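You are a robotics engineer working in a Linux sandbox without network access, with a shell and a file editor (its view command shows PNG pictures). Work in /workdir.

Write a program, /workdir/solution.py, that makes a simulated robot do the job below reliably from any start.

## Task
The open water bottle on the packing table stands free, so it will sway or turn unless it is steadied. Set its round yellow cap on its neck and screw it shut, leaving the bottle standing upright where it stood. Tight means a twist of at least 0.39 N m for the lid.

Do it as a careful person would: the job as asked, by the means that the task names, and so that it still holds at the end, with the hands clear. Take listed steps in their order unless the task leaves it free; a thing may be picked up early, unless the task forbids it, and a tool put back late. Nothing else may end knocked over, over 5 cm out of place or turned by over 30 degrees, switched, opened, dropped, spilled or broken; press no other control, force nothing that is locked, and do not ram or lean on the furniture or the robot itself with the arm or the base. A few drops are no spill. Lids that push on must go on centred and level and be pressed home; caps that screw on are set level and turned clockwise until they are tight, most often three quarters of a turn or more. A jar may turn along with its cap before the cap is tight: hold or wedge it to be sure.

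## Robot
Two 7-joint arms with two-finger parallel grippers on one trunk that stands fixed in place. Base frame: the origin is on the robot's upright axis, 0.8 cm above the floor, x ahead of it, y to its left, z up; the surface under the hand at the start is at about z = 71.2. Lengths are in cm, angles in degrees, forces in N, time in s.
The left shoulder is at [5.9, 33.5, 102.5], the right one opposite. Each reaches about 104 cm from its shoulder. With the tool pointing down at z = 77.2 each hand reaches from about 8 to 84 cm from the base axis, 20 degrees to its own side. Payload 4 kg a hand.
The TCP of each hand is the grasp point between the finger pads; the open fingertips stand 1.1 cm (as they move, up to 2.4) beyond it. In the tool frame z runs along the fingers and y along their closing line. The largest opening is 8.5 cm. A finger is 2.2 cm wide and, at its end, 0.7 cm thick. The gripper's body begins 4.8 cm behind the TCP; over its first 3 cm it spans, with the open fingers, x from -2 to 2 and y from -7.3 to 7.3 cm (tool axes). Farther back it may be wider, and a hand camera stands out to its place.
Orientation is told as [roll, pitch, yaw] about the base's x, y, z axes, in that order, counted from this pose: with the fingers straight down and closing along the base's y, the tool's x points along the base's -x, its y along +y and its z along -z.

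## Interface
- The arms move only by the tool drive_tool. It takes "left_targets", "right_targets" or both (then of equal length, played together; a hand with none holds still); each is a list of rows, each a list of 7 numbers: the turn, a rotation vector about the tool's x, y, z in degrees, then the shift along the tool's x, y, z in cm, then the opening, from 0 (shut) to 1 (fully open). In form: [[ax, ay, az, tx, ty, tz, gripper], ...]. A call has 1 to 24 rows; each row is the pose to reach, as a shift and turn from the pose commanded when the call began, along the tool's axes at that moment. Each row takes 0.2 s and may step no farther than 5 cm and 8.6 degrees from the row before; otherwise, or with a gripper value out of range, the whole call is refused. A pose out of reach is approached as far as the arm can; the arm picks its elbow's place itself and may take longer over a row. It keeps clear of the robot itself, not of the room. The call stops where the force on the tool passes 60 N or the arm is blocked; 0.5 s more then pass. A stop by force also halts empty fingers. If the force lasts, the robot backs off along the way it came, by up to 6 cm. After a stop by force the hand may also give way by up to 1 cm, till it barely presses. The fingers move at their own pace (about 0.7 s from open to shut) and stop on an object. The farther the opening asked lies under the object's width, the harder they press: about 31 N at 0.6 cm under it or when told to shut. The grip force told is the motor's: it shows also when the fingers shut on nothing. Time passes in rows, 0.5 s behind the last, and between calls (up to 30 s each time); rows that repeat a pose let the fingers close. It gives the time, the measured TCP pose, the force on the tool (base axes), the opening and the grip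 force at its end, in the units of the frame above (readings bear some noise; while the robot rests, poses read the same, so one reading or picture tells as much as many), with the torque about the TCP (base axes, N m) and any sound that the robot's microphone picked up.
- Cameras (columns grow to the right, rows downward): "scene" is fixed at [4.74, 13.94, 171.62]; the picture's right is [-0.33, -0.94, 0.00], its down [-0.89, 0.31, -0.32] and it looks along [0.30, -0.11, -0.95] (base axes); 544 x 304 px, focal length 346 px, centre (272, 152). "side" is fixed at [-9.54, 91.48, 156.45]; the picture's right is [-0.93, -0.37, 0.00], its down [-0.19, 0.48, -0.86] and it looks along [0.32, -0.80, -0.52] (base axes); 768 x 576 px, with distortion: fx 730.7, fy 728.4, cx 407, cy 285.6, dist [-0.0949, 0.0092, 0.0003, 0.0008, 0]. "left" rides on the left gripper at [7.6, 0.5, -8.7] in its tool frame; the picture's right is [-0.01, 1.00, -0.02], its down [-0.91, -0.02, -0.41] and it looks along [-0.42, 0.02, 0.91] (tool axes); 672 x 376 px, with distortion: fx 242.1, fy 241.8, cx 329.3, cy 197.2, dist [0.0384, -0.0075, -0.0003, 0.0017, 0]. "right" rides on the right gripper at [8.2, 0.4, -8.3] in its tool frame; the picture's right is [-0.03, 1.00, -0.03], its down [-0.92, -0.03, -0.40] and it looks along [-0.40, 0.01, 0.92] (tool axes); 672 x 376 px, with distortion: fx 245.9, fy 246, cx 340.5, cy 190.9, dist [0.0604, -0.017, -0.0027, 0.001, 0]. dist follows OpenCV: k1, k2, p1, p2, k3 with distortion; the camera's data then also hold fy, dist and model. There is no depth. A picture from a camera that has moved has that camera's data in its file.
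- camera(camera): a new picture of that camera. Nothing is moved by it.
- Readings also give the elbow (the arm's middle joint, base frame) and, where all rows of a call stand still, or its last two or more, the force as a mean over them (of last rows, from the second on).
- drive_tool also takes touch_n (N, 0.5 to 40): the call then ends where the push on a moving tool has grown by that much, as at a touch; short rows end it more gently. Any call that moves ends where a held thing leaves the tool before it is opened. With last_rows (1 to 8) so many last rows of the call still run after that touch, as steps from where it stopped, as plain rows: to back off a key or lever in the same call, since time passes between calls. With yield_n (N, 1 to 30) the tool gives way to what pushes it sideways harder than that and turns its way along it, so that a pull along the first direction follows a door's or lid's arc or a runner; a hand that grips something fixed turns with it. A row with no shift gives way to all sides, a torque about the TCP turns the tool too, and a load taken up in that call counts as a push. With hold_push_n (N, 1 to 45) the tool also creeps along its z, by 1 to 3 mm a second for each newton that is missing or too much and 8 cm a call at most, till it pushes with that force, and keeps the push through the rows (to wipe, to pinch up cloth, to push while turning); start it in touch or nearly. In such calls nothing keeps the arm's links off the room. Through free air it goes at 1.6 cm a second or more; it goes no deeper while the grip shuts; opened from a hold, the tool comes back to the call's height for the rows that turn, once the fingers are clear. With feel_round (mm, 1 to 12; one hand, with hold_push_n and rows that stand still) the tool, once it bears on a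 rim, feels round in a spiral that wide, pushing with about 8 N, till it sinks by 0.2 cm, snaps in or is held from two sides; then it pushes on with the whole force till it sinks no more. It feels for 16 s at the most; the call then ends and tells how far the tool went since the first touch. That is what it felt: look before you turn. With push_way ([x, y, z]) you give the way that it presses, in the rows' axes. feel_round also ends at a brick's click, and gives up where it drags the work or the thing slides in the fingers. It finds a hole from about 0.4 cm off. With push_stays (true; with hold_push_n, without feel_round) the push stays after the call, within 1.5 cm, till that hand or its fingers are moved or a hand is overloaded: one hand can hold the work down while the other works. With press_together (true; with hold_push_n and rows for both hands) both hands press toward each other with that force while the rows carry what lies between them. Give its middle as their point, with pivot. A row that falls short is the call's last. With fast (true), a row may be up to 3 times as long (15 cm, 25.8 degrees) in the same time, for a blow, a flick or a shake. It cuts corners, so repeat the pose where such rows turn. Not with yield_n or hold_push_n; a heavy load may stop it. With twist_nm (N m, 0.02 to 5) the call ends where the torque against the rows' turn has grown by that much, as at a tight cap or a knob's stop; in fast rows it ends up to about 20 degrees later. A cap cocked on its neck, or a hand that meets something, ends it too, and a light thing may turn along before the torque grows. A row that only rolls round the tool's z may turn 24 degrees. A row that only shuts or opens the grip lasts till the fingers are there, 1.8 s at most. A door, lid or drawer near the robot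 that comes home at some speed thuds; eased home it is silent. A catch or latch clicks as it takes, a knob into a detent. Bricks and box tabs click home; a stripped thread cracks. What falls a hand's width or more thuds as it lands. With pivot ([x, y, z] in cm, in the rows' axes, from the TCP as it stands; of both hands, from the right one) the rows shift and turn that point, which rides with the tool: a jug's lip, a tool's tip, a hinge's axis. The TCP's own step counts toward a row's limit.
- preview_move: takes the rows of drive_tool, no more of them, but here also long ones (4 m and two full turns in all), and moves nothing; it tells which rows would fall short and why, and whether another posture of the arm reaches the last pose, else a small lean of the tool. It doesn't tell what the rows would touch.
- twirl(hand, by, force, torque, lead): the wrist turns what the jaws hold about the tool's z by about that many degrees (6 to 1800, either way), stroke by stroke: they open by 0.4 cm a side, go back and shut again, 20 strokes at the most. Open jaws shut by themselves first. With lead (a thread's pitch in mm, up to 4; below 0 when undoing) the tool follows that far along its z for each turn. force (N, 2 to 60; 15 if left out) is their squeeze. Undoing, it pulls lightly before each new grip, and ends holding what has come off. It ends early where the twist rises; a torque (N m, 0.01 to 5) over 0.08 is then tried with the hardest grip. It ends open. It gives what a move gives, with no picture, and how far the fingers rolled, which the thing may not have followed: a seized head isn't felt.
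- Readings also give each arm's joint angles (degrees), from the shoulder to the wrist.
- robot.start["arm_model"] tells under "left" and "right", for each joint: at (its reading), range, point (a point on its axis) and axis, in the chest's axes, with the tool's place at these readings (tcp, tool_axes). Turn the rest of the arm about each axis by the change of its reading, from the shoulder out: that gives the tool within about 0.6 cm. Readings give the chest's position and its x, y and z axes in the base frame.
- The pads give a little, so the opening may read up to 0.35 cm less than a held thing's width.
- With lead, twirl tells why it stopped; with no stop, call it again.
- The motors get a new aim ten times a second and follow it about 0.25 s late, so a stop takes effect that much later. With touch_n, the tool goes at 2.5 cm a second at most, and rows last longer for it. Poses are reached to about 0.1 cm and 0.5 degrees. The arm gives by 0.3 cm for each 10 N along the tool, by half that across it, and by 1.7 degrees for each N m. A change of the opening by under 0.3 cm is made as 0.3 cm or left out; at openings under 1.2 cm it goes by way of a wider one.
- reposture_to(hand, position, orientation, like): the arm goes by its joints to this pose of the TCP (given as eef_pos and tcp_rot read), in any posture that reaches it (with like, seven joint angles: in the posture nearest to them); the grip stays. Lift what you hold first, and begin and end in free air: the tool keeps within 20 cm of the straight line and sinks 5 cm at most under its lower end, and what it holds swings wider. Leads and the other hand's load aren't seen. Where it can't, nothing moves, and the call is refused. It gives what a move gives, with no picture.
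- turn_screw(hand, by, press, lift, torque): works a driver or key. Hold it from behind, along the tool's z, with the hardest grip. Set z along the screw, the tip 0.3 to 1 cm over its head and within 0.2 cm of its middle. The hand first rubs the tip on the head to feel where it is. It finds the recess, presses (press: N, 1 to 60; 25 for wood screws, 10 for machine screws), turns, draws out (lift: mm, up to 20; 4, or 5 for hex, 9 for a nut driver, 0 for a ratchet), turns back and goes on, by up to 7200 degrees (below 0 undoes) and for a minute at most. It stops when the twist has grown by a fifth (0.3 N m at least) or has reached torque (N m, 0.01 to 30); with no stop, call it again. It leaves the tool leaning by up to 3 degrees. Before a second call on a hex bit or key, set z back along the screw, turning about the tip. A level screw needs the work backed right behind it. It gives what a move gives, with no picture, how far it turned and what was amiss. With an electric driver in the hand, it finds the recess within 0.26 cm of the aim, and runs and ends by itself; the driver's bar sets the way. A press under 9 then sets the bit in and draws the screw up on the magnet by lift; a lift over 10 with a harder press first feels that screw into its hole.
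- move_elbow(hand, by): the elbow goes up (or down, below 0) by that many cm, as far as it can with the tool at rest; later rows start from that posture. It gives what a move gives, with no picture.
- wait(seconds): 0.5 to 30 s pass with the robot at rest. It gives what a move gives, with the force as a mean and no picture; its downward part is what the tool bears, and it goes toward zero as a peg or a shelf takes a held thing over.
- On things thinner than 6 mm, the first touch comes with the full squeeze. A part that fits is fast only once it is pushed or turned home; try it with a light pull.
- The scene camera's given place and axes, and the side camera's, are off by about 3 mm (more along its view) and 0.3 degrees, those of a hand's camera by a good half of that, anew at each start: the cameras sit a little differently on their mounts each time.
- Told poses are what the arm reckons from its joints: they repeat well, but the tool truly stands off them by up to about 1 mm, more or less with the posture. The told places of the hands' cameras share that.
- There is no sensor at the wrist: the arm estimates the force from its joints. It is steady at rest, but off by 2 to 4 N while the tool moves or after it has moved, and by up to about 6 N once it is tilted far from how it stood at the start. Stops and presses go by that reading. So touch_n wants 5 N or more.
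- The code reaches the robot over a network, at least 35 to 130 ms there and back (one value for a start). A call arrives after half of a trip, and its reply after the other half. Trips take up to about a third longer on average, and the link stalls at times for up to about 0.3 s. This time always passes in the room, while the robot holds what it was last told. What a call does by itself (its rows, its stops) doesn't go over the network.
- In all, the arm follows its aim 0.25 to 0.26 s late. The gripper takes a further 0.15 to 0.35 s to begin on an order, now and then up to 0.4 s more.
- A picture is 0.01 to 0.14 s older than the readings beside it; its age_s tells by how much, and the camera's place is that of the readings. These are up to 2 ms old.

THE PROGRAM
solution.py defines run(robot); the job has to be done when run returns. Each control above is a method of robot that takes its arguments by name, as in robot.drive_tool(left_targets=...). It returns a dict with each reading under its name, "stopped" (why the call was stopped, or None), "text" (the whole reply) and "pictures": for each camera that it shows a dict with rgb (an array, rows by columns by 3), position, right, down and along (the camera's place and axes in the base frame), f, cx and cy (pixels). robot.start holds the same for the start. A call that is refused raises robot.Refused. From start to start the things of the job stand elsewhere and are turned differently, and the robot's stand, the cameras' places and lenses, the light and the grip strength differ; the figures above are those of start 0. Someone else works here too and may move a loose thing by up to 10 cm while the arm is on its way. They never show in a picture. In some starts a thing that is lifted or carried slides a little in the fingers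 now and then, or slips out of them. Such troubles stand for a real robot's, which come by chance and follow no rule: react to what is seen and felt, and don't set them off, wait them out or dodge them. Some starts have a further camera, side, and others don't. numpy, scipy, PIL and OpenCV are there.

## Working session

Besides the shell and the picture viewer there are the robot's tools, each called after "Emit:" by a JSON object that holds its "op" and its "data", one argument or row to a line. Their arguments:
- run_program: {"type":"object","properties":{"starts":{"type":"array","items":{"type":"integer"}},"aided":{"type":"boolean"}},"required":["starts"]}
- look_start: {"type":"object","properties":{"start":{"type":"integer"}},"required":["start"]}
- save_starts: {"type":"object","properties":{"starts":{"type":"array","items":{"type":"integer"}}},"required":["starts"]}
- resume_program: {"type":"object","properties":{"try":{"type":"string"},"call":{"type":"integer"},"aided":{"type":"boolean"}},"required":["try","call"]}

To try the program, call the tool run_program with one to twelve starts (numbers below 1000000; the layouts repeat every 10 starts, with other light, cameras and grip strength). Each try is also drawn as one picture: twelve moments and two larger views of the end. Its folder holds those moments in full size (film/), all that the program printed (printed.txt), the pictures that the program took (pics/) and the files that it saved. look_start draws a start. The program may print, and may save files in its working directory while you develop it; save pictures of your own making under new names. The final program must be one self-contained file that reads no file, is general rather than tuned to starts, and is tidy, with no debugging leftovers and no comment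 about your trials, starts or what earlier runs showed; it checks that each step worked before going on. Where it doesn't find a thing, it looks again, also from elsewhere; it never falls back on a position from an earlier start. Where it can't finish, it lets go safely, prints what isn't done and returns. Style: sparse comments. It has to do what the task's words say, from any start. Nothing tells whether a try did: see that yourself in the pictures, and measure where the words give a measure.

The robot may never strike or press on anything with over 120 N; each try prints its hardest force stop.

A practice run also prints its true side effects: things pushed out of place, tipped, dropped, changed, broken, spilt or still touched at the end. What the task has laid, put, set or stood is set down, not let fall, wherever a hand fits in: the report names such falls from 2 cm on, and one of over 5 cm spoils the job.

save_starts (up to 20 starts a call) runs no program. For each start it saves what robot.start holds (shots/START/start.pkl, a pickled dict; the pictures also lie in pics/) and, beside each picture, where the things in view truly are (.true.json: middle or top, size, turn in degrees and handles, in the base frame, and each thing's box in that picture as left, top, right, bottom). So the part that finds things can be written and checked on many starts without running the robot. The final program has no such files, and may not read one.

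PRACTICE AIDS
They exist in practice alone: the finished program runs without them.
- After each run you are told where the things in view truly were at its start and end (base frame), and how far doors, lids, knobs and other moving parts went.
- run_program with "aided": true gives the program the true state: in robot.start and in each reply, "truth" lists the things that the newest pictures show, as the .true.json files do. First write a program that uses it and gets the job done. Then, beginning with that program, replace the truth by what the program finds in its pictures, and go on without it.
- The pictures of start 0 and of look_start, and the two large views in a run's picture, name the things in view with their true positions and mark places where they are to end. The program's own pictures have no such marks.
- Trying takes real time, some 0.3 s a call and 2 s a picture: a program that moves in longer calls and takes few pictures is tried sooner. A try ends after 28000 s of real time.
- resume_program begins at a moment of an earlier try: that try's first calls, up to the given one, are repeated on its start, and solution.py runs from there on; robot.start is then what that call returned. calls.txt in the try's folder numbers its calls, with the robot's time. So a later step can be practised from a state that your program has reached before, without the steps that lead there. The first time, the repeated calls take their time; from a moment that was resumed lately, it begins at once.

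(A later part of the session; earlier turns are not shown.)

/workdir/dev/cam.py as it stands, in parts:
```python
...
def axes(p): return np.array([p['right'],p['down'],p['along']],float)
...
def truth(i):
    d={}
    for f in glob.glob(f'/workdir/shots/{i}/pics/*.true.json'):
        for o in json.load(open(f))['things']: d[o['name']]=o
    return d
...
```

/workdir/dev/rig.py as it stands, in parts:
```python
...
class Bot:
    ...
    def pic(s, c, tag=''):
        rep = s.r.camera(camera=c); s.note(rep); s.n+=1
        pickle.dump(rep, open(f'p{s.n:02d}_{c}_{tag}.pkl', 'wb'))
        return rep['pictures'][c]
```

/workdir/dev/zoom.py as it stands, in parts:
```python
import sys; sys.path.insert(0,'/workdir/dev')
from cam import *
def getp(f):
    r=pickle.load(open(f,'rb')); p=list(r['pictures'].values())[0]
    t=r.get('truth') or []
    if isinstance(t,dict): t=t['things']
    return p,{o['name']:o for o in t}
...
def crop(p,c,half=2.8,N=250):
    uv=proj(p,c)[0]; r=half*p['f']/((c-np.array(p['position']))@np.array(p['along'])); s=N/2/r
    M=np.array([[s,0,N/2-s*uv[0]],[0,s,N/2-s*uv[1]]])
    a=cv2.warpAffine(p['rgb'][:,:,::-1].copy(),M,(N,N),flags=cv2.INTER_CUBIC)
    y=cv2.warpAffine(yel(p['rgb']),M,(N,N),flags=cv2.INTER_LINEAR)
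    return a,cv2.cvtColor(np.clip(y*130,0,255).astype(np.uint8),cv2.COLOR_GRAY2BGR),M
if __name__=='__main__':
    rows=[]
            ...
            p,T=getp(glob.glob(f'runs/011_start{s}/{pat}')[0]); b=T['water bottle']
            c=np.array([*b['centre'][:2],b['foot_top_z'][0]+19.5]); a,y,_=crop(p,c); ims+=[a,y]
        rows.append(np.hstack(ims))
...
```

Emit:
{"op": "run_program", "data": {
  "starts": [20,21,22,23,24,25,26,27,28,29],
  "aided": true
}}

```text
start 20: the program ran to its end; ended at 100 s after 66 calls; force stops 0; side effects: none; picture: runs/027_start20/film.png
truly, at the start (base frame, cm): water bottle middle [26.2, 12.2, 82.5], turned 163.0 degrees; storage box rear latch middle [55.5, 18.5, 85.8], turned to 92.0 degrees (shut 0.0, open 120.0); cotton swab pack middle [60.7, -11.6, 78.2], turned 90.0 degrees; lid middle [45.8, -10.4, 72.5], turned 139.0 degrees; cotton swab pack middle [61.4, -4.7, 76.4], turned 90.0 degrees; cotton swab pack middle [62.8, -11.2, 76.4], turned 91.0 degrees; cotton swab pack middle [62.1, -17.5, 76.4], turned 93.0 degrees; cotton swab pack middle [61.8, -4.4, 74.6], turned 90.0 degrees; cotton swab pack middle [63.4, -10.6, 74.6], turned 92.0 degrees; cotton swab pack middle [62.0, -23.6, 76.4], turned 93.0 degrees; cotton swab pack middle [63.4, -16.8, 74.6], turned 93.0 degrees; cotton swab pack middle [62.3, -28.9, 78.2], turned 93.0 degrees; cotton swab pack middle [62.8, -23.0, 74.6], turned 93.0 degrees; cotton swab pack middle [64.4, -9.5, 72.8], turned 92.0 degrees; spare zip bag middle [51.7, 7.3, 72.0]; spare zip bag middle [51.8, 7.5, 72.1]
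truly, at the end (base frame, cm): water bottle middle [26.2, 12.2, 82.5], turned 163.0 degrees; lid middle [26.2, 12.2, 92.9], turned -45.0 degrees; storage box rear latch middle [55.5, 18.5, 85.8], turned to 92.0 degrees (shut 0.0, open 120.0); spare zip bag middle [52.0, 8.1, 72.2]; spare zip bag middle [51.9, 8.2, 72.0]; spare zip bag middle [51.7, 7.3, 72.0]; spare zip bag middle [51.8, 7.5, 72.1]; spare zip bag middle [52.2, 7.9, 72.1]; spare zip bag middle [52.3, 7.8, 71.9]; cotton swab middle [63.0, 24.3, 76.7], turned 157.0 degrees; cotton swab pack middle [61.4, -4.7, 76.4], turned 90.0 degrees; cotton swab middle [69.3, 21.8, 76.4], turned 115.0 degrees; cotton swab pack middle [61.8, -4.4, 74.6], turned 90.0 degrees; cotton swab middle [70.0, 19.4, 76.0], turned 159.0 degrees
truly, parts that move: storage box rear latch turns from 0 (shut) to 120 (open) degrees: 92 at the start, 92 to 92 on the way, 92 at the end
grip 5.72 16.0 lean 0 0 18.8 touch [-0.01 -0.01 -0.38] rise 20.66
3 stopped in row 13 (right hand): the torq
end 5.72 15.8 -0.04

start 21: the program ran to its end; ended at 100 s after 66 calls; force stops 0; side effects: none; picture: runs/027_start21/film.png
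truly, at the start (base frame, cm): water bottle middle [34.2, 18.3, 82.3], turned -6.0 degrees; storage box rear latch middle [64.7, 5.3, 85.6], turned to 92.0 degrees (shut 0.0, open 120.0); sponge middle [58.1, 18.4, 73.3]; lid middle [44.7, -19.5, 72.3], turned 47.0 degrees; card packing tray middle [67.5, 37.0, 74.6], turned 104.0 degrees; spare zip bag middle [59.8, -5.2, 71.9]; spare zip bag middle [59.7, -5.4, 71.8]; cotton swab pack middle [67.0, -17.8, 76.1], turned 85.0 degrees; spare zip bag middle [60.0, -4.7, 72.0]; spare zip bag middle [60.2, -4.9, 71.9]; cotton swab pack middle [66.4, -25.2, 77.9], turned 83.0 degrees; spare zip bag middle [59.9, -4.6, 71.7]; spare zip bag middle [60.3, -5.0, 71.7]; cotton swab middle [71.4, 15.5, 76.6], turned 111.0 degrees; cotton swab middle [69.7, 15.8, 74.4], turned 103.0 degrees; cotton swab middle [69.0, 16.5, 73.7], turned 101.0 degrees
truly, at the end (base frame, cm): water bottle middle [34.2, 18.3, 82.3], turned -7.0 degrees; lid middle [34.2, 18.3, 92.7], turned -140.0 degrees; sponge middle [58.1, 18.4, 73.3]; storage box rear latch middle [64.7, 5.3, 85.6], turned to 92.0 degrees (shut 0.0, open 120.0); card packing tray middle [67.5, 37.0, 74.6], turned 104.0 degrees; cotton swab middle [69.0, 16.5, 73.7], turned 101.0 degrees; cotton swab middle [69.7, 15.8, 74.4], turned 103.0 degrees; cotton swab middle [70.0, 15.9, 73.4], turned 83.0 degrees; cotton swab middle [71.1, 18.9, 73.0], turned 162.0 degrees; cotton swab middle [71.4, 15.5, 76.6], turned 111.0 degrees; cotton swab middle [71.2, 16.1, 74.0], turned 104.0 degrees; cotton swab middle [71.1, 16.9, 72.6], turned 85.0 degrees; cotton swab middle [71.2, 16.2, 73.3], turned -104.0 degrees; cotton swab middle [71.6, 14.3, 75.8], turned -79.0 degrees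; spare zip bag middle [59.9, -4.6, 71.7]; spare zip bag middle [60.0, -4.7, 72.0]
truly, parts that move: storage box rear latch turns from 0 (shut) to 120 (open) degrees: 92 at the start, 92 to 92 on the way, 92 at the end
grip 5.77 19.7 lean 0 0 29.2 touch [-0.01  0.09 -0.53] rise 20.67
3 stopped in row 15 (right hand): the torq
end 5.77 19.9 0.12

start 22: the program ran to its end; ended at 95 s after 66 calls; force stops 0; side effects: none; picture: runs/027_start22/film.png
truly, at the start (base frame, cm): water bottle middle [38.2, 30.0, 82.7], turned -159.0 degrees; storage box rear latch middle [61.4, 12.2, 86.0], turned to 92.0 degrees (shut 0.0, open 120.0); lid middle [40.9, -9.2, 72.7], turned 51.0 degrees; spare zip bag middle [56.5, 1.4, 72.2]; spare zip bag middle [56.9, 2.2, 72.4]; spare zip bag middle [56.6, 1.6, 72.3]; spare zip bag middle [57.0, 1.9, 72.3]; spare zip bag middle [56.8, 2.3, 72.2]; spare zip bag middle [57.1, 1.8, 72.1]; cotton swab pack middle [63.0, -11.3, 76.6], turned 85.0 degrees; card packing tray middle [64.7, 45.1, 75.1], turned 87.0 degrees; sponge middle [52.3, 31.5, 73.7]; cotton swab pack middle [63.4, -11.1, 74.8], turned 85.0 degrees; cotton swab pack middle [63.4, -18.3, 78.4], turned 84.0 degrees
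truly, at the end (base frame, cm): water bottle middle [38.2, 29.9, 82.7], turned -159.0 degrees; lid middle [38.2, 29.9, 93.1], turned -140.0 degrees; sponge middle [52.3, 31.5, 73.7]; storage box rear latch middle [61.4, 12.2, 86.0], turned to 92.0 degrees (shut 0.0, open 120.0); card packing tray middle [64.7, 45.1, 75.1], turned 87.0 degrees; cotton swab middle [65.6, 23.4, 74.1], turned 101.0 degrees; cotton swab middle [66.3, 22.7, 74.9], turned 103.0 degrees; cotton swab middle [66.6, 22.8, 73.8], turned 83.0 degrees; cotton swab middle [67.6, 25.9, 73.4], turned 162.0 degrees; cotton swab middle [68.0, 22.4, 77.1], turned 112.0 degrees; cotton swab middle [67.7, 23.8, 73.0], turned 86.0 degrees; cotton swab middle [67.8, 23.0, 74.4], turned 105.0 degrees; cotton swab middle [67.8, 23.2, 73.8], turned -103.0 degrees; cotton swab middle [68.2, 21.2, 76.2], turned -78.0 degrees; cotton swab middle [69.3, 24.7, 74.6], turned -161.0 degrees; cotton swab middle [69.8, 25.5, 75.3], turned -134.0 degrees
truly, parts that move: storage box rear latch turns from 0 (shut) to 120 (open) degrees: 92 at the start, 92 to 92 on the way, 92 at the end
grip 5.71 15.4 lean 10 0 29.2 touch [-0.01  0.06 -0.5 ] rise 20.66
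3 stopped in row 14 (right hand): the torq
end 5.68 14.0 -0.19

start 23: the program ran to its end; ended at 109 s after 70 calls; force stops 0; side effects: none; picture: runs/027_start23/film.png
truly, at the start (base frame, cm): water bottle middle [53.8, 15.4, 83.1], turned -174.0 degrees; lid middle [66.2, -15.8, 73.1], turned 114.0 degrees
truly, at the end (base frame, cm): water bottle middle [53.8, 15.4, 83.1], turned -175.0 degrees; lid middle [53.8, 15.4, 93.5], turned -152.0 degrees; sponge middle [69.1, 29.5, 74.1]; storage box rear latch middle [79.3, 16.3, 86.4], turned to 92.0 degrees (shut 0.0, open 120.0); spare zip bag middle [76.5, 5.6, 72.8]; spare zip bag middle [76.4, 5.7, 72.5]; spare zip bag middle [76.3, 4.8, 72.6]; spare zip bag middle [76.4, 5.0, 72.7]; spare zip bag middle [76.7, 5.5, 72.6]; spare zip bag middle [76.9, 5.4, 72.5]; cotton swab middle [85.8, 20.1, 74.1], turned 118.0 degrees; cotton swab middle [86.4, 24.9, 76.0], turned -134.0 degrees; cotton swab middle [86.3, 25.8, 74.8], turned 88.0 degrees; cotton swab middle [87.1, 24.7, 76.5], turned 107.0 degrees; cotton swab middle [87.0, 19.6, 75.0], turned 85.0 degrees; cotton swab middle [87.1, 23.0, 74.9], turned -106.0 degrees
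truly, parts that move: storage box rear latch turns from 0 (shut) to 120 (open) degrees: 92 at the start, 92 to 92 on the way, 92 at the end
grip 5.75 15.4 lean 4 0 23.5 touch [-0.01  0.01 -0.45] rise 21.32
4 stopped in row 14 (right hand): the torq
end 5.75 15.3 -0.12

start 24: the program ran to its end; ended at 98 s after 66 calls; force stops 0; side effects: none; picture: runs/027_start24/film.png
truly, at the start (base frame, cm): water bottle middle [50.1, 17.3, 82.1], turned 15.0 degrees; storage box rear latch middle [62.8, 10.7, 85.4], turned to 92.0 degrees (shut 0.0, open 120.0); sponge middle [57.4, 26.4, 73.0]; card packing tray middle [66.5, 43.6, 74.4], turned 86.0 degrees; cotton swab middle [69.5, 20.8, 76.4], turned 111.0 degrees; storage box middle [80.2, 22.7, 84.1], turned 103.0 degrees; cotton swab middle [67.8, 21.2, 74.2], turned 102.0 degrees; cotton swab middle [67.1, 21.9, 73.5], turned 100.0 degrees; cotton swab middle [71.3, 23.9, 74.7], turned -135.0 degrees; cotton swab middle [69.7, 19.7, 75.5], turned -79.0 degrees; cotton swab middle [70.5, 19.2, 76.1], turned 86.0 degrees; cotton swab middle [69.2, 24.3, 72.7], turned 161.0 degrees; cotton swab middle [69.3, 21.4, 73.7], turned 104.0 degrees; cotton swab middle [68.1, 21.3, 73.2], turned 83.0 degrees; cotton swab middle [70.8, 23.0, 73.9], turned -162.0 degrees; cotton swab middle [72.4, 23.5, 74.6], turned 98.0 degrees
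truly, at the end (base frame, cm): water bottle middle [50.1, 17.3, 82.1], turned 12.0 degrees; lid middle [50.1, 17.3, 92.4], turned -178.0 degrees; sponge middle [57.4, 26.4, 73.0]; storage box rear latch middle [62.8, 10.7, 85.4], turned to 92.0 degrees (shut 0.0, open 120.0); cotton swab middle [67.1, 21.9, 73.5], turned 100.0 degrees; cotton swab middle [67.8, 21.2, 74.2], turned 102.0 degrees; cotton swab middle [68.1, 21.3, 73.2], turned 83.0 degrees; cotton swab middle [69.5, 20.8, 76.4], turned 111.0 degrees; cotton swab middle [69.7, 19.7, 75.5], turned -79.0 degrees; cotton swab middle [69.3, 21.4, 73.7], turned 104.0 degrees; cotton swab middle [69.2, 24.3, 72.7], turned 161.0 degrees; cotton swab middle [69.3, 21.6, 73.1], turned -104.0 degrees; cotton swab middle [69.2, 22.3, 72.4], turned 85.0 degrees; cotton swab middle [69.8, 19.0, 74.7], turned 112.0 degrees; cotton swab middle [70.5, 19.2, 76.1], turned 86.0 degrees; cotton swab middle [70.3, 18.6, 75.6], turned 109.0 degrees
truly, parts that move: storage box rear latch turns from 0 (shut) to 120 (open) degrees: 92 at the start, 92 to 92 on the way, 92 at the end
grip 5.57 15.8 lean 0 0 19.4 touch [ 0.05  0.05 -0.56] rise 20.66
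3 stopped in row 15 (right hand): the torq
end 5.57 16.0 -0.12

start 25: the program crashed; ended at 43 s after 21 calls; force stops 0; side effects: water bottle is still touched; picture: runs/027_start25/film.png
truly, at the start (base frame, cm): water bottle middle [84.5, 14.2, 81.7], turned -31.0 degrees
truly, at the end (base frame, cm): water bottle middle [84.5, 14.2, 81.8], turned -32.0 degrees; sponge middle [95.1, 19.0, 72.7]; storage box rear latch middle [104.0, 2.9, 85.1], turned to 92.0 degrees (shut 0.0, open 120.0); cotton swab middle [108.0, 14.2, 73.2], turned 102.0 degrees; cotton swab middle [108.7, 13.5, 73.9], turned 104.0 degrees; cotton swab middle [109.1, 13.6, 72.9], turned 84.0 degrees; cotton swab middle [110.5, 13.2, 76.1], turned 112.0 degrees; cotton swab middle [110.7, 12.0, 75.2], turned -78.0 degrees; cotton swab middle [110.3, 13.8, 73.4], turned 105.0 degrees; cotton swab middle [110.3, 13.9, 72.8], turned -103.0 degrees; cotton swab middle [110.1, 16.6, 72.4], turned 163.0 degrees; cotton swab middle [110.1, 14.6, 72.0], turned 87.0 degrees; cotton swab middle [110.8, 11.3, 74.3], turned 113.0 degrees; cotton swab middle [111.5, 11.6, 75.8], turned 87.0 degrees; cotton swab middle [111.4, 11.0, 75.2], turned 111.0 degrees; spare zip bag middle [99.5, -7.2, 71.5]
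truly, parts that move: storage box rear latch turns from 0 (shut) to 120 (open) degrees: 92 at the start, 92 to 92 on the way, 92 at the end
grip 5.68 23.2 Traceback (most recent call last):
  File "<frozen runpy>", line 203, in _run_module_as_main
  File "<frozen runpy>", line 88, in _run_code
  File "solution.py", line 75, in run
    B=bot(); C = cap(); hc=az(C-SR); hb=az(B-SR); N=np.array([B[0],B[1],zt+21.35])
                 ~~~^^
  File "solution.py", line 60, in <lambda>
    bot=lambda: np.array(b.truth['water bottle']['centre']); cap=lambda: np.array(b.truth['lid']['centre'])
                                                                                  ~~~~~~~^^^^^^^
KeyError: 'lid'

start 26: the program ran to its end; ended at 105 s after 66 calls; force stops 0; side effects: none; picture: runs/027_start26/film.png
truly, at the start (base frame, cm): water bottle middle [37.2, -4.0, 81.8], turned -140.0 degrees; storage box rear latch middle [60.0, 9.3, 85.1], turned to 92.0 degrees (shut 0.0, open 120.0); sponge middle [51.4, 23.4, 72.8]; cotton swab middle [66.7, 19.5, 76.1], turned 111.0 degrees; spare zip bag middle [55.3, -0.7, 71.5]; cotton swab middle [68.0, 14.2, 76.0], turned 151.0 degrees; spare zip bag middle [55.3, -0.6, 71.2]; spare zip bag middle [55.1, -1.3, 71.4]; spare zip bag middle [55.5, -0.9, 71.4]; spare zip bag middle [55.0, -1.5, 71.3]; cotton swab middle [67.6, 17.8, 75.9], turned 86.0 degrees; cotton swab middle [66.8, 18.3, 75.3], turned -79.0 degrees; spare zip bag middle [55.6, -1.0, 71.2]; cotton swab middle [67.5, 17.2, 75.3], turned 110.0 degrees; cotton swab middle [64.9, 19.8, 74.0], turned 103.0 degrees; cotton swab middle [66.9, 17.6, 74.4], turned 112.0 degrees
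truly, at the end (base frame, cm): water bottle middle [37.2, -4.1, 81.8], turned -138.0 degrees; lid middle [37.2, -4.1, 92.2], turned -117.0 degrees; spare zip bag middle [55.0, -1.5, 71.3]; spare zip bag middle [55.3, -0.7, 71.5]; spare zip bag middle [55.1, -1.3, 71.4]; spare zip bag middle [55.3, -0.6, 71.2]; spare zip bag middle [55.5, -0.9, 71.4]; spare zip bag middle [55.6, -1.0, 71.2]; storage box rear latch middle [60.0, 9.3, 85.1], turned to 92.0 degrees (shut 0.0, open 120.0); sponge middle [51.4, 23.4, 72.8]; cotton swab middle [67.9, 9.8, 74.2], turned 99.0 degrees; cotton swab middle [67.0, 11.9, 72.8], turned 108.0 degrees; cotton swab pack middle [63.3, -14.4, 75.7], turned 84.0 degrees; cotton swab middle [68.6, 10.0, 74.4], turned 142.0 degrees; cotton swab middle [68.1, 11.2, 73.7], turned 75.0 degrees; cotton swab pack middle [63.7, -14.2, 73.9], turned 84.0 degrees
truly, parts that move: storage box rear latch turns from 0 (shut) to 120 (open) degrees: 92 at the start, 92 to 92 on the way, 92 at the end
grip 5.68 13.0 lean 38 60 4.2 touch [ 0.03 -0.03 -0.44] rise 20.87
3 stopped in row 9 (right hand): the torqu
end 5.63 11.9 0.13

start 27: the program ran to its end; ended at 126 s after 74 calls; force stops 0; side effects: none; picture: runs/027_start27/film.png
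truly, at the start (base frame, cm): water bottle middle [72.1, 8.0, 82.2], turned -121.0 degrees
truly, at the end (base frame, cm): water bottle middle [71.9, 8.5, 82.2], turned -139.0 degrees; lid middle [71.9, 8.6, 92.6], turned 157.0 degrees; storage box rear latch middle [91.9, 16.4, 85.5], turned to 92.0 degrees (shut 0.0, open 120.0); sponge middle [81.5, 31.1, 73.2]; spare zip bag middle [88.8, 5.8, 71.9]; spare zip bag middle [88.7, 5.9, 71.6]; spare zip bag middle [88.5, 5.0, 71.7]; spare zip bag middle [88.6, 5.2, 71.8]; spare zip bag middle [89.0, 5.6, 71.8]; spare zip bag middle [89.1, 5.5, 71.6]; cotton swab middle [94.5, 28.0, 73.6], turned 109.0 degrees; cotton swab middle [95.3, 27.5, 74.4], turned 111.0 degrees; cotton swab middle [95.7, 27.6, 73.3], turned 91.0 degrees; cotton swab middle [98.6, 20.0, 73.2], turned 116.0 degrees; cotton swab middle [97.1, 27.4, 76.5], turned 119.0 degrees; cotton swab middle [97.4, 26.2, 75.7], turned -71.0 degrees
truly, parts that move: storage box rear latch turns from 0 (shut) to 120 (open) degrees: 92 at the start, 92 to 92 on the way, 92 at the end
grip 5.81 20.3 lean 24 0 10.0 touch [-0.   -0.07 -0.54] rise 21.38
5 stopped in row 3 (right hand): the torqu
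end 5.69 15.9 -0.05

start 28: the program ran to its end; ended at 102 s after 66 calls; force stops 0; side effects: none; picture: runs/027_start28/film.png
truly, at the start (base frame, cm): water bottle middle [47.7, 5.2, 82.9], turned -152.0 degrees; storage box rear latch middle [62.6, 22.6, 86.2], turned to 92.0 degrees (shut 0.0, open 120.0)
truly, at the end (base frame, cm): water bottle middle [47.7, 5.3, 82.9], turned -151.0 degrees; lid middle [47.7, 5.3, 93.3], turned -177.0 degrees; spare zip bag middle [58.9, 11.3, 72.4]; spare zip bag middle [59.2, 12.1, 72.6]; spare zip bag middle [59.0, 11.5, 72.5]; spare zip bag middle [59.1, 12.2, 72.3]; spare zip bag middle [59.4, 11.9, 72.5]; spare zip bag middle [59.5, 11.8, 72.3]; storage box rear latch middle [62.6, 22.6, 86.2], turned to 92.0 degrees (shut 0.0, open 120.0); cotton swab pack middle [68.7, -0.6, 76.7], turned 91.0 degrees; cotton swab middle [71.5, 12.8, 72.5], turned 120.0 degrees; cotton swab pack middle [69.0, -0.3, 74.9], turned 91.0 degrees; cotton swab middle [70.4, 24.0, 75.2], turned 105.0 degrees; cotton swab middle [69.3, 26.0, 73.9], turned 115.0 degrees; cotton swab middle [71.0, 24.3, 75.5], turned 148.0 degrees; cotton swab middle [71.0, 23.7, 74.0], turned 98.0 degrees
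truly, parts that move: storage box rear latch turns from 0 (shut) to 120 (open) degrees: 92 at the start, 92 to 92 on the way, 92 at the end
grip 5.69 12.2 lean 38 50 4.2 touch [-0.01  0.04 -0.45] rise 20.67
3 stopped in row 14 (right hand): the torq
end 5.69 11.5 -0.18

start 29: the program ran to its end; ended at 102 s after 66 calls; force stops 0; side effects: none; picture: runs/027_start29/film.png
truly, at the start (base frame, cm): water bottle middle [68.2, 7.2, 81.9], turned 65.0 degrees
truly, at the end (base frame, cm): water bottle middle [68.2, 7.1, 81.9], turned 66.0 degrees; lid middle [68.2, 7.1, 92.3], turned -148.0 degrees; sponge middle [86.9, 30.3, 72.9]; storage box rear latch middle [97.3, 13.2, 85.3], turned to 92.0 degrees (shut 0.0, open 120.0); spare zip bag middle [94.6, 2.6, 71.7]; spare zip bag middle [94.4, 2.7, 71.4]; spare zip bag middle [94.3, 1.7, 71.4]; spare zip bag middle [94.4, 2.0, 71.6]; spare zip bag middle [94.8, 2.4, 71.5]; spare zip bag middle [94.9, 2.3, 71.3]; cotton swab middle [105.1, 15.1, 74.3], turned 109.0 degrees; cotton swab middle [105.0, 16.6, 73.9], turned 85.0 degrees; cotton swab middle [105.7, 15.5, 74.5], turned 152.0 degrees; cotton swab middle [105.0, 20.0, 73.7], turned -106.0 degrees; cotton swab middle [105.7, 14.9, 73.0], turned 102.0 degrees; cotton swab middle [105.7, 16.4, 73.2], turned 115.0 degrees
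truly, parts that move: storage box rear latch turns from 0 (shut) to 120 (open) degrees: 92 at the start, 92 to 92 on the way, 92 at the end
grip 5.68 15.9 lean 24 0 12.9 touch [ 0.06  0.05 -0.44] rise 20.64
3 stopped in row 14 (right hand): the torq
end 5.64 15.4 0.13
```

```bash
cd /workdir; python -c "
import sys; sys.path.insert(0,'dev')
from cam import *
for L in range(10): print(L,[truth(i)['water bottle']['centre'][:2] for i in range(L,40,10)])"; sed -n '/seat/,$p' runs/027_start27/log.txt | cut -c1-150 | sed -E 's/q=\[[^]]*\]//' | head -50; grep -h -E "e=(0\.[3-9]|[1-9])" runs/027_start*/log.txt | grep -v -E "stopped|ended" | cut -c1-150; for s in 20 21 22 23 24 25 26 27 28 29; do grep -E "^(elbow|grip|seat)" runs/027_start$s/log.txt | sed -E 's/.*q=(\[[^]]*\]).*/\1/' | tr '\n' ' '; echo; done
```

```text
0 [[26.2, 12.2], [26.2, 12.2], [26.2, 12.2], [26.2, 12.2]]
1 [[34.2, 18.3], [34.2, 18.3], [34.2, 18.3], [34.2, 18.3]]
2 [[38.2, 30.0], [38.2, 30.0], [38.2, 30.0], [38.2, 30.0]]
3 [[53.8, 15.4], [53.8, 15.4], [53.8, 15.4], [53.8, 15.4]]
4 [[50.1, 17.3], [50.1, 17.3], [50.1, 17.3], [50.1, 17.3]]
5 [[74.5, 14.9], [74.5, 14.9], [84.5, 14.2], [74.5, 14.9]]
6 [[37.2, -4.0], [37.2, -4.0], [37.2, -4.0], [37.2, -4.0]]
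7 [[72.1, 8.0], [72.1, 8.0], [72.1, 8.0], [72.1, 8.0]]
8 [[47.7, 5.2], [47.7, 5.2], [47.7, 5.2], [47.7, 5.2]]
9 [[68.2, 7.2], [68.2, 7.2], [68.2, 7.2], [68.2, 7.2]]
seat t=64.5 r [72, 8, 96] e=1.51 o=3.12 g=35.9  stopped in row 10 (right hand): the force on the tool changed by as muc
turn t=68.7 r [72, 8, 95] e=0.08 o=3.12 g=35.8  
   hold t=68.7 l [72, 8, 83] e=0.00 o=5.81 g=19.6  
[0.44, -0.01, 0.1] [0.14, 0.24, 0.04] [0.9, -3.4, -0.2]
 t=69.9 r [71, 8, 95] e=0.12 o=4.51 g=0.0  
 t=72.5 r [72, 7, 95] e=0.14 o=4.51 g=0.0  
 t=73.9 r [72, 8, 96] e=0.13 o=3.12 g=35.7  
turn t=79.2 r [72, 8, 96] e=0.15 o=3.12 g=35.6  
   hold t=79.2 l [72, 8, 83] e=0.00 o=5.81 g=20.5  
[0.05, -0.06, 0.08] [0.25, 0.17, 0.07] [1.6, -1.2, 3.2]
 t=81.3 r [72, 8, 95] e=0.02 o=4.49 g=0.0  
 t=83.8 r [72, 8, 95] e=0.14 o=4.51 g=0.1  
 t=85.7 r [72, 8, 95] e=0.03 o=3.12 g=34.8  
turn t=90.2 r [72, 8, 95] e=0.10 o=3.12 g=34.9  
   hold t=90.2 l [72, 8, 83] e=0.00 o=5.81 g=20.8  
[0.59, -0.13, 0.2] [-0.05, 0.1, -0.01] [3.0, -3.7, -0.3]
 t=91.4 r [72, 8, 95] e=0.22 o=4.51 g=0.0  
 t=94.0 r [72, 7, 95] e=0.16 o=4.51 g=0.2  
 t=95.8 r [72, 7, 95] e=0.09 o=3.12 g=35.4  
turn t=100.0 r [72, 8, 95] e=0.05 o=3.12 g=35.2  
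   hold t=100.0 l [72, 8, 83] e=0.00 o=5.81 g=19.9  
[0.19, 0.07, 0.14] [0.31, 0.32, 0.2] [1.2, -4.1, 1.2]
 t=101.2 r [72, 8, 95] e=0.17 o=4.51 g=0.0  
 t=103.7 r [72, 7, 95] e=0.17 o=4.51 g=0.1  
 t=106.2 r [72, 7, 95] e=0.08 o=3.17 g=35.9  
turn t=111.2 r [72, 8, 95] e=0.18 o=3.17 g=35.5  
   hold t=111.2 l [72, 8, 83] e=0.00 o=5.69 g=16.0  
[0.36, -0.08, 0.55] [0.15, 0.26, -0.39] [-1.4, -1.7, -0.5]
 t=113.1 r [72, 8, 95] e=0.22 o=4.51 g=0.1  
 t=116.5 r [72, 8, 95] e=0.22 o=4.51 g=0.1  
 t=118.3 r [72, 8, 95] e=0.05 o=3.07 g=36.0  
turn t=119.5 r [72, 8, 96] e=0.85 o=0.0 g=26.0  stopped in row 3 (right hand): the torque grew by the amount asked; the
   hold t=119.5 l [72, 8, 83] e=0.00 o=5.69 g=15.9  stopped in row 3 (right hand): the torque grew by the amount ask
[0.48, -0.19, -0.05] [-0.17, 0.25, 0.28] [-4.6, -1.5, 4.4]
 t=121.5 r [72, 8, 96] e=0.05 o=5.04 g=0.1  
 t=123.0 r [71, 6, 98] e=0.39 o=5.04 g=0.0  
 t=124.5 l [72, 8, 83] e=0.01 o=8.52 g=0.1  
 t=125.6 l [69, 14, 83] e=0.04 o=8.52 g=0.1  
 t=123.0 r [71, 6, 98] e=0.39 o=5.04 g=0.0 q=[21, 55, -15, 38, -1, 68, 33] 
[-60, 75, -7, 121, 145, -73, 3] [-51, 88, -23, 136, 120, -45, 21] [29, 45, 0, 104, 0, 31, 1] [52, 32, -22, 84, 12, 66, 25] 
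[-71, 75, -3, 121, 138, -76, 8] [-59, 86, -20, 134, 112, -53, 26] [19, 42, 0, 114, 1, 24, -1] [51, 44, -21, 62, 15, 76, 26] 
[-87, 74, 3, 122, 135, -80, 13] [-74, 83, -14, 135, 108, -62, 29] [37, 39, 4, 122, -15, 9, 15] [59, 56, -4, 36, -2, 81, 37] 
[-43, 72, -1, 116, 105, -87, 8] [-28, 74, -14, 116, 84, -78, 12] [14, 58, -5, 70, 6, 49, -4] [40, 56, -17, 32, 12, 89, 32] 
[-57, 75, -8, 117, 115, -77, 8] [-40, 80, -22, 120, 91, -67, 17] [26, 41, -7, 119, 13, 21, -12] [44, 59, -21, 31, 18, 92, 30] 
[-26, 80, -10, 74, 86, -77, -25] [-12, 85, -14, 58, 79, -65, -33] 
[-19, 75, -3, 116, 110, -84, 10] [-3, 77, -16, 119, 87, -75, 16] [-24, 61, -40, 114, -18, 13, 108] [-26, 21, -56, 128, -39, 20, 89] 
[-28, 76, -10, 92, 90, -80, -12] [-13, 78, -17, 83, 78, -68, -15] [17, 69, 0, 50, 0, 37, 0] [22, 60, -16, 31, -2, 71, 40] 
[-36, 74, -8, 116, 109, -80, 6] [-20, 77, -20, 117, 86, -70, 14] [-10, 60, -35, 102, -27, 14, 101] [4, 29, -31, 104, -29, 27, 72] 
[-29, 75, -10, 96, 92, -80, -9] [-14, 78, -18, 89, 79, -70, -10] [14, 79, -16, 26, 18, 51, -4] [14, 55, -33, 48, 13, 62, 34] 
```

```bash
cd /workdir && cat > dev/vis.py <<'EOF'
import numpy as np, cv2
from scipy import ndimage
Z=np.array([0,0,1.])
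CAP_R,CAP_H=1.6,1.3
RING_R,RING_H=1.6,.55
def unit(v): return v/(np.linalg.norm(v,axis=-1,keepdims=True)+1e-9)
class View:
    def __init__(self, pic):
        self.pic=pic
        rgb=cv2.GaussianBlur(pic['rgb'].astype(np.float32),(0,0),.6)
        self.yellow=np.log((rgb[...,:2].mean(2)+12)/(rgb[...,2]+12))
        self.eye=np.array(pic['position'],float)
        self.axes=np.array([pic['right'],pic['down'],pic['along']],float)
    def project(self,P):
        c=(P-self.eye)@self.axes.T; z=np.maximum(c[...,2],.1)
        x,y=np.clip(c[...,0]/z,-2,2),np.clip(c[...,1]/z,-2,2); q=np.minimum(x*x+y*y,2.5)
        k1,k2,p1,p2,k3=self.pic.get('dist',[0]*5); s=1+q*(k1+q*(k2+q*k3)); f=self.pic['f']
        return (self.pic['cx']+f*(x*s+2*p1*x*y+p2*(q+2*x*x)), self.pic['cy']+self.pic.get('fy',f)*(y*s+2*p2*x*y+p1*(q+2*y*y)))
    def at(self,P,im=None):
        x,y=self.project(P)
        return ndimage.map_coordinates(self.yellow if im is None else im,[y,x],order=1,cval=np.nan)
    def edges(self,shape,c,px=1.,im=None,**kw):
        v=self.eye-c[:,None]
        off,n=shape(v,**kw); d=n*px*np.linalg.norm(v,axis=-1,keepdims=True)/self.pic['f']
        P=c[:,None]+off
        return np.nan_to_num(self.at(P-d,im)-self.at(P+d,im))
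def rim_normal(m,v,a=Z): return unit(m*(v@a)[...,None]-a*(m*v).sum(-1,keepdims=True))
def cap_shape(v,n=16,r=CAP_R,h=CAP_H):
    t=np.arange(n)*2*np.pi/n; m=np.c_[np.cos(t),np.sin(t),0*t]
    near=(m*v).sum(-1,keepdims=True)>r
    return m*r+Z*np.where(near,-h/2,h/2-.1),rim_normal(m,v)
def ring_shape(v,n=5,r=RING_R,h=RING_H,wall=.12):
    e1=unit(v*[1,1,0]); e2=np.cross(Z,e1)
    edge=np.arccos(np.minimum(r/np.linalg.norm(v[...,:2],axis=-1,keepdims=True),.5))
    t=edge*np.r_[np.linspace(-.85,.85,n),-1,1][:,None]; m=np.cos(t)*e1+np.sin(t)*e2
    front,ends=m[:,:n],np.repeat(m[:,n:],max(1,n//4),1); down=rim_normal(front,v)
    return (np.concatenate([front*r-Z*h/2,front*(r-wall)+Z*h/2,ends*r],1),np.concatenate([down,-down,ends],1))
EOF
cat > dev/t1.py <<'EOF'
import sys; sys.path.insert(0,'/workdir/dev')
from vis import *
from zoom import getp, crop
import glob,pickle,time
from scipy.optimize import minimize
def run_data(d):
    P={}; T={}
    for f in sorted(glob.glob(d+'/p*.pkl')):
        p,t=getp(f); T={**T,**t}; k=f.split('/')[-1][4:-4]; P.setdefault(k,[]).append((p,dict(T)))
    return P
def ringc(T): b=T['water bottle']; return np.array([*b['centre'][:2],b['foot_top_z'][0]+19.5])
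if __name__=='__main__':
  for s in range(20,30):
    P=run_data(f'runs/027_start{s}')
    V=[View(p) for p,_ in P['left_pre']]; c=ringc(P['left_pre'][-1][1]); x=np.r_[c,1.6,.55]
    for px in (3,1):
        x=minimize(lambda x:-sum(v.edges(ring_shape,x[None,:3],px,n=12,r=x[3],h=x[4],wall=0).mean() for v in V),x,method='Nelder-Mead',options=dict(initial_simplex=np.vstack([x,x+.1*np.eye(5)]),xatol=.002)).x
    out=f'{s} ring {np.round(x[:3]-c,2)} {np.round(x[3:],3)}'
    if 'right_near' in P:
        V=[View(P[k][0][0]) for k in('right_high','right_near','right_near2','right_open')]; c=np.array(P['right_open'][0][1]['lid']['centre']); x=np.r_[c,1.6,1.3]
        for px in (3,1):
            x=minimize(lambda x:-sum(v.edges(cap_shape,x[None,:3],px,n=48,r=x[3],h=x[4]).mean() for v in V),x,method='Nelder-Mead',options=dict(initial_simplex=np.vstack([x,x+.1*np.eye(5)]),xatol=.002)).x
        out+=f' cap {np.round(x[:3]-c,2)} {np.round(x[3:],3)}'
    print(out)
EOF
python dev/t1.py; python - <<'EOF'
import sys; sys.path.insert(0,'/workdir/dev')
from t1 import *
rows=[]
for s in range(20,30):
    P=run_data(f'/workdir/runs/027_start{s}'); c=ringc(P['left_high'][0][1]); ims=[]
    for k in('left_s1','left_s2','right_s','left_high'):
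        a,y,_=crop(P[k][0][0],c-[0,0,5],half=11,N=180); ims+=[a,y]
    rows.append(np.hstack(ims))
cv2.imwrite('/workdir/dev/s.png',np.vstack(rows))
EOF
```

```text
20 ring [ 0.28 -2.06  0.57] [1.588 0.406] cap [0.16 0.14 0.31] [1.512 1.376]
21 ring [-1.2   3.16 -0.39] [ 0.002 -1.534] cap [ 0.04  0.27 -0.19] [1.578 1.245]
22 ring [-1.37  1.66  0.4 ] [0.082 0.292] cap [ 0.1   0.11 -0.  ] [1.547 1.275]
23 ring [0.06 0.39 0.48] [1.456 0.373] cap [-0.   -0.04 -0.06] [1.415 1.685]
24 ring [ 0.42  0.84 -1.45] [ 3.058 -1.659] cap [-0.06  0.16 -0.27] [1.524 1.388]
25 ring [0.1  0.18 0.42] [1.402 0.313]
26 ring [0.04 0.15 0.47] [1.405 0.312] cap [-7.0000e-02 -1.3000e-01 -1.6936e+02] [  1.026 358.876]
27 ring [-0.7   0.89 -0.46] [ 0.004 -1.959] cap [-0.02  0.16 -0.8 ] [1.443 2.159]
28 ring [ 0.68  0.31 -1.95] [2.563 0.794] cap [-2.7000e-01  8.0000e-02 -1.2665e+02] [  1.286 262.188]
29 ring [ 0.23 -0.23  0.45] [1.404 0.344] cap [-0.03  0.17 -0.79] [1.418 3.096]
```

View /workdir/dev/s.png

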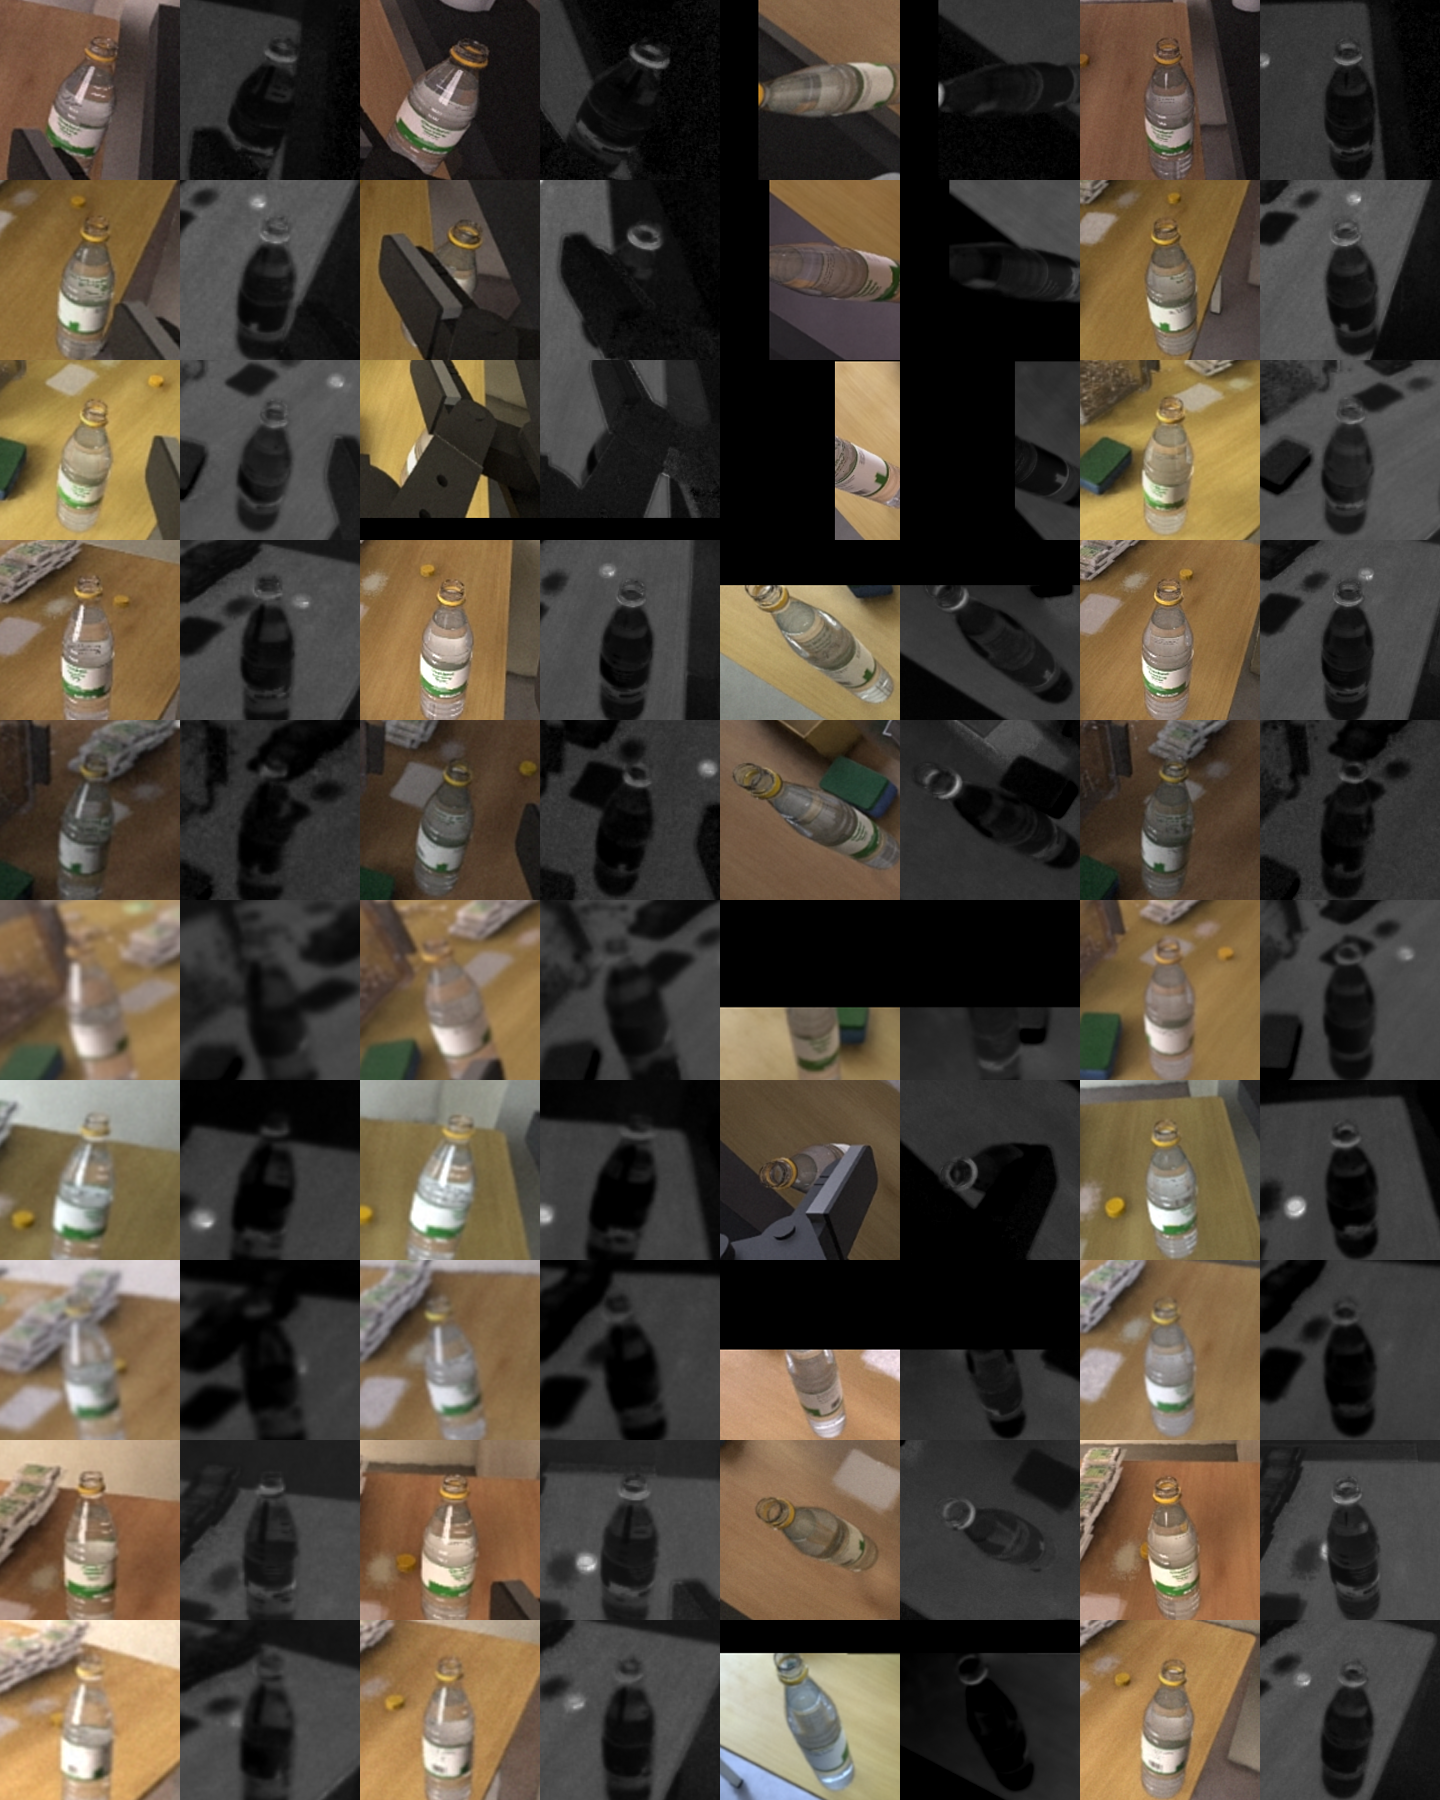

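```bash
cd /workdir && python - <<'EOF'
import sys; sys.path.insert(0,'/workdir/dev')
from t1 import *
S=30; ys,zs=np.meshgrid(np.arange(-5*S,5*S)/S,np.arange(22*S,-1*S,-1)/S)
prof=lambda z: np.interp(z,[0,12.5,14,19,21.3],[3.2,3.2,2.9,1.3,1.3])
acc=[];ims=[]
for s in range(20,30):
    P=run_data(f'/workdir/runs/027_start{s}'); p,T=P['left_pre'][1]; c=ringc(T)-19.5*Z; v=View(p)
    e1=unit((v.eye-c)*[1,1,0]); e2=np.cross(Z,e1)
    dep=np.sqrt(np.maximum(prof(zs)**2-ys**2,0))
    o=[]
    for dd in (0,1):
        x,y=v.project(c+ys[...,None]*e2+zs[...,None]*Z+dd*dep[...,None]*e1)
        o.append(cv2.remap(p['rgb'][:,:,::-1].copy(),x.astype(np.float32),y.astype(np.float32),1))
    acc.append(np.hstack(o)); ims.append(o[1])
im=np.hstack([np.mean(acc,0).astype(np.uint8)]+[ims[i] for i in(1,2,5,9)])
for z in range(0,22,2): cv2.line(im,(0,(22-z)*S),(1800,(22-z)*S),(255,0,0),1); cv2.putText(im,str(z),(2,(22-z)*S-2),0,.5,(0,0,255),1)
for y in (-3,-2,-1,1,2,3): cv2.line(im,((y+5)*S,0),((y+5)*S,700),(255,0,0),1)
cv2.imwrite('/workdir/dev/s.png',im)
EOF
```

```text
(no output)
```

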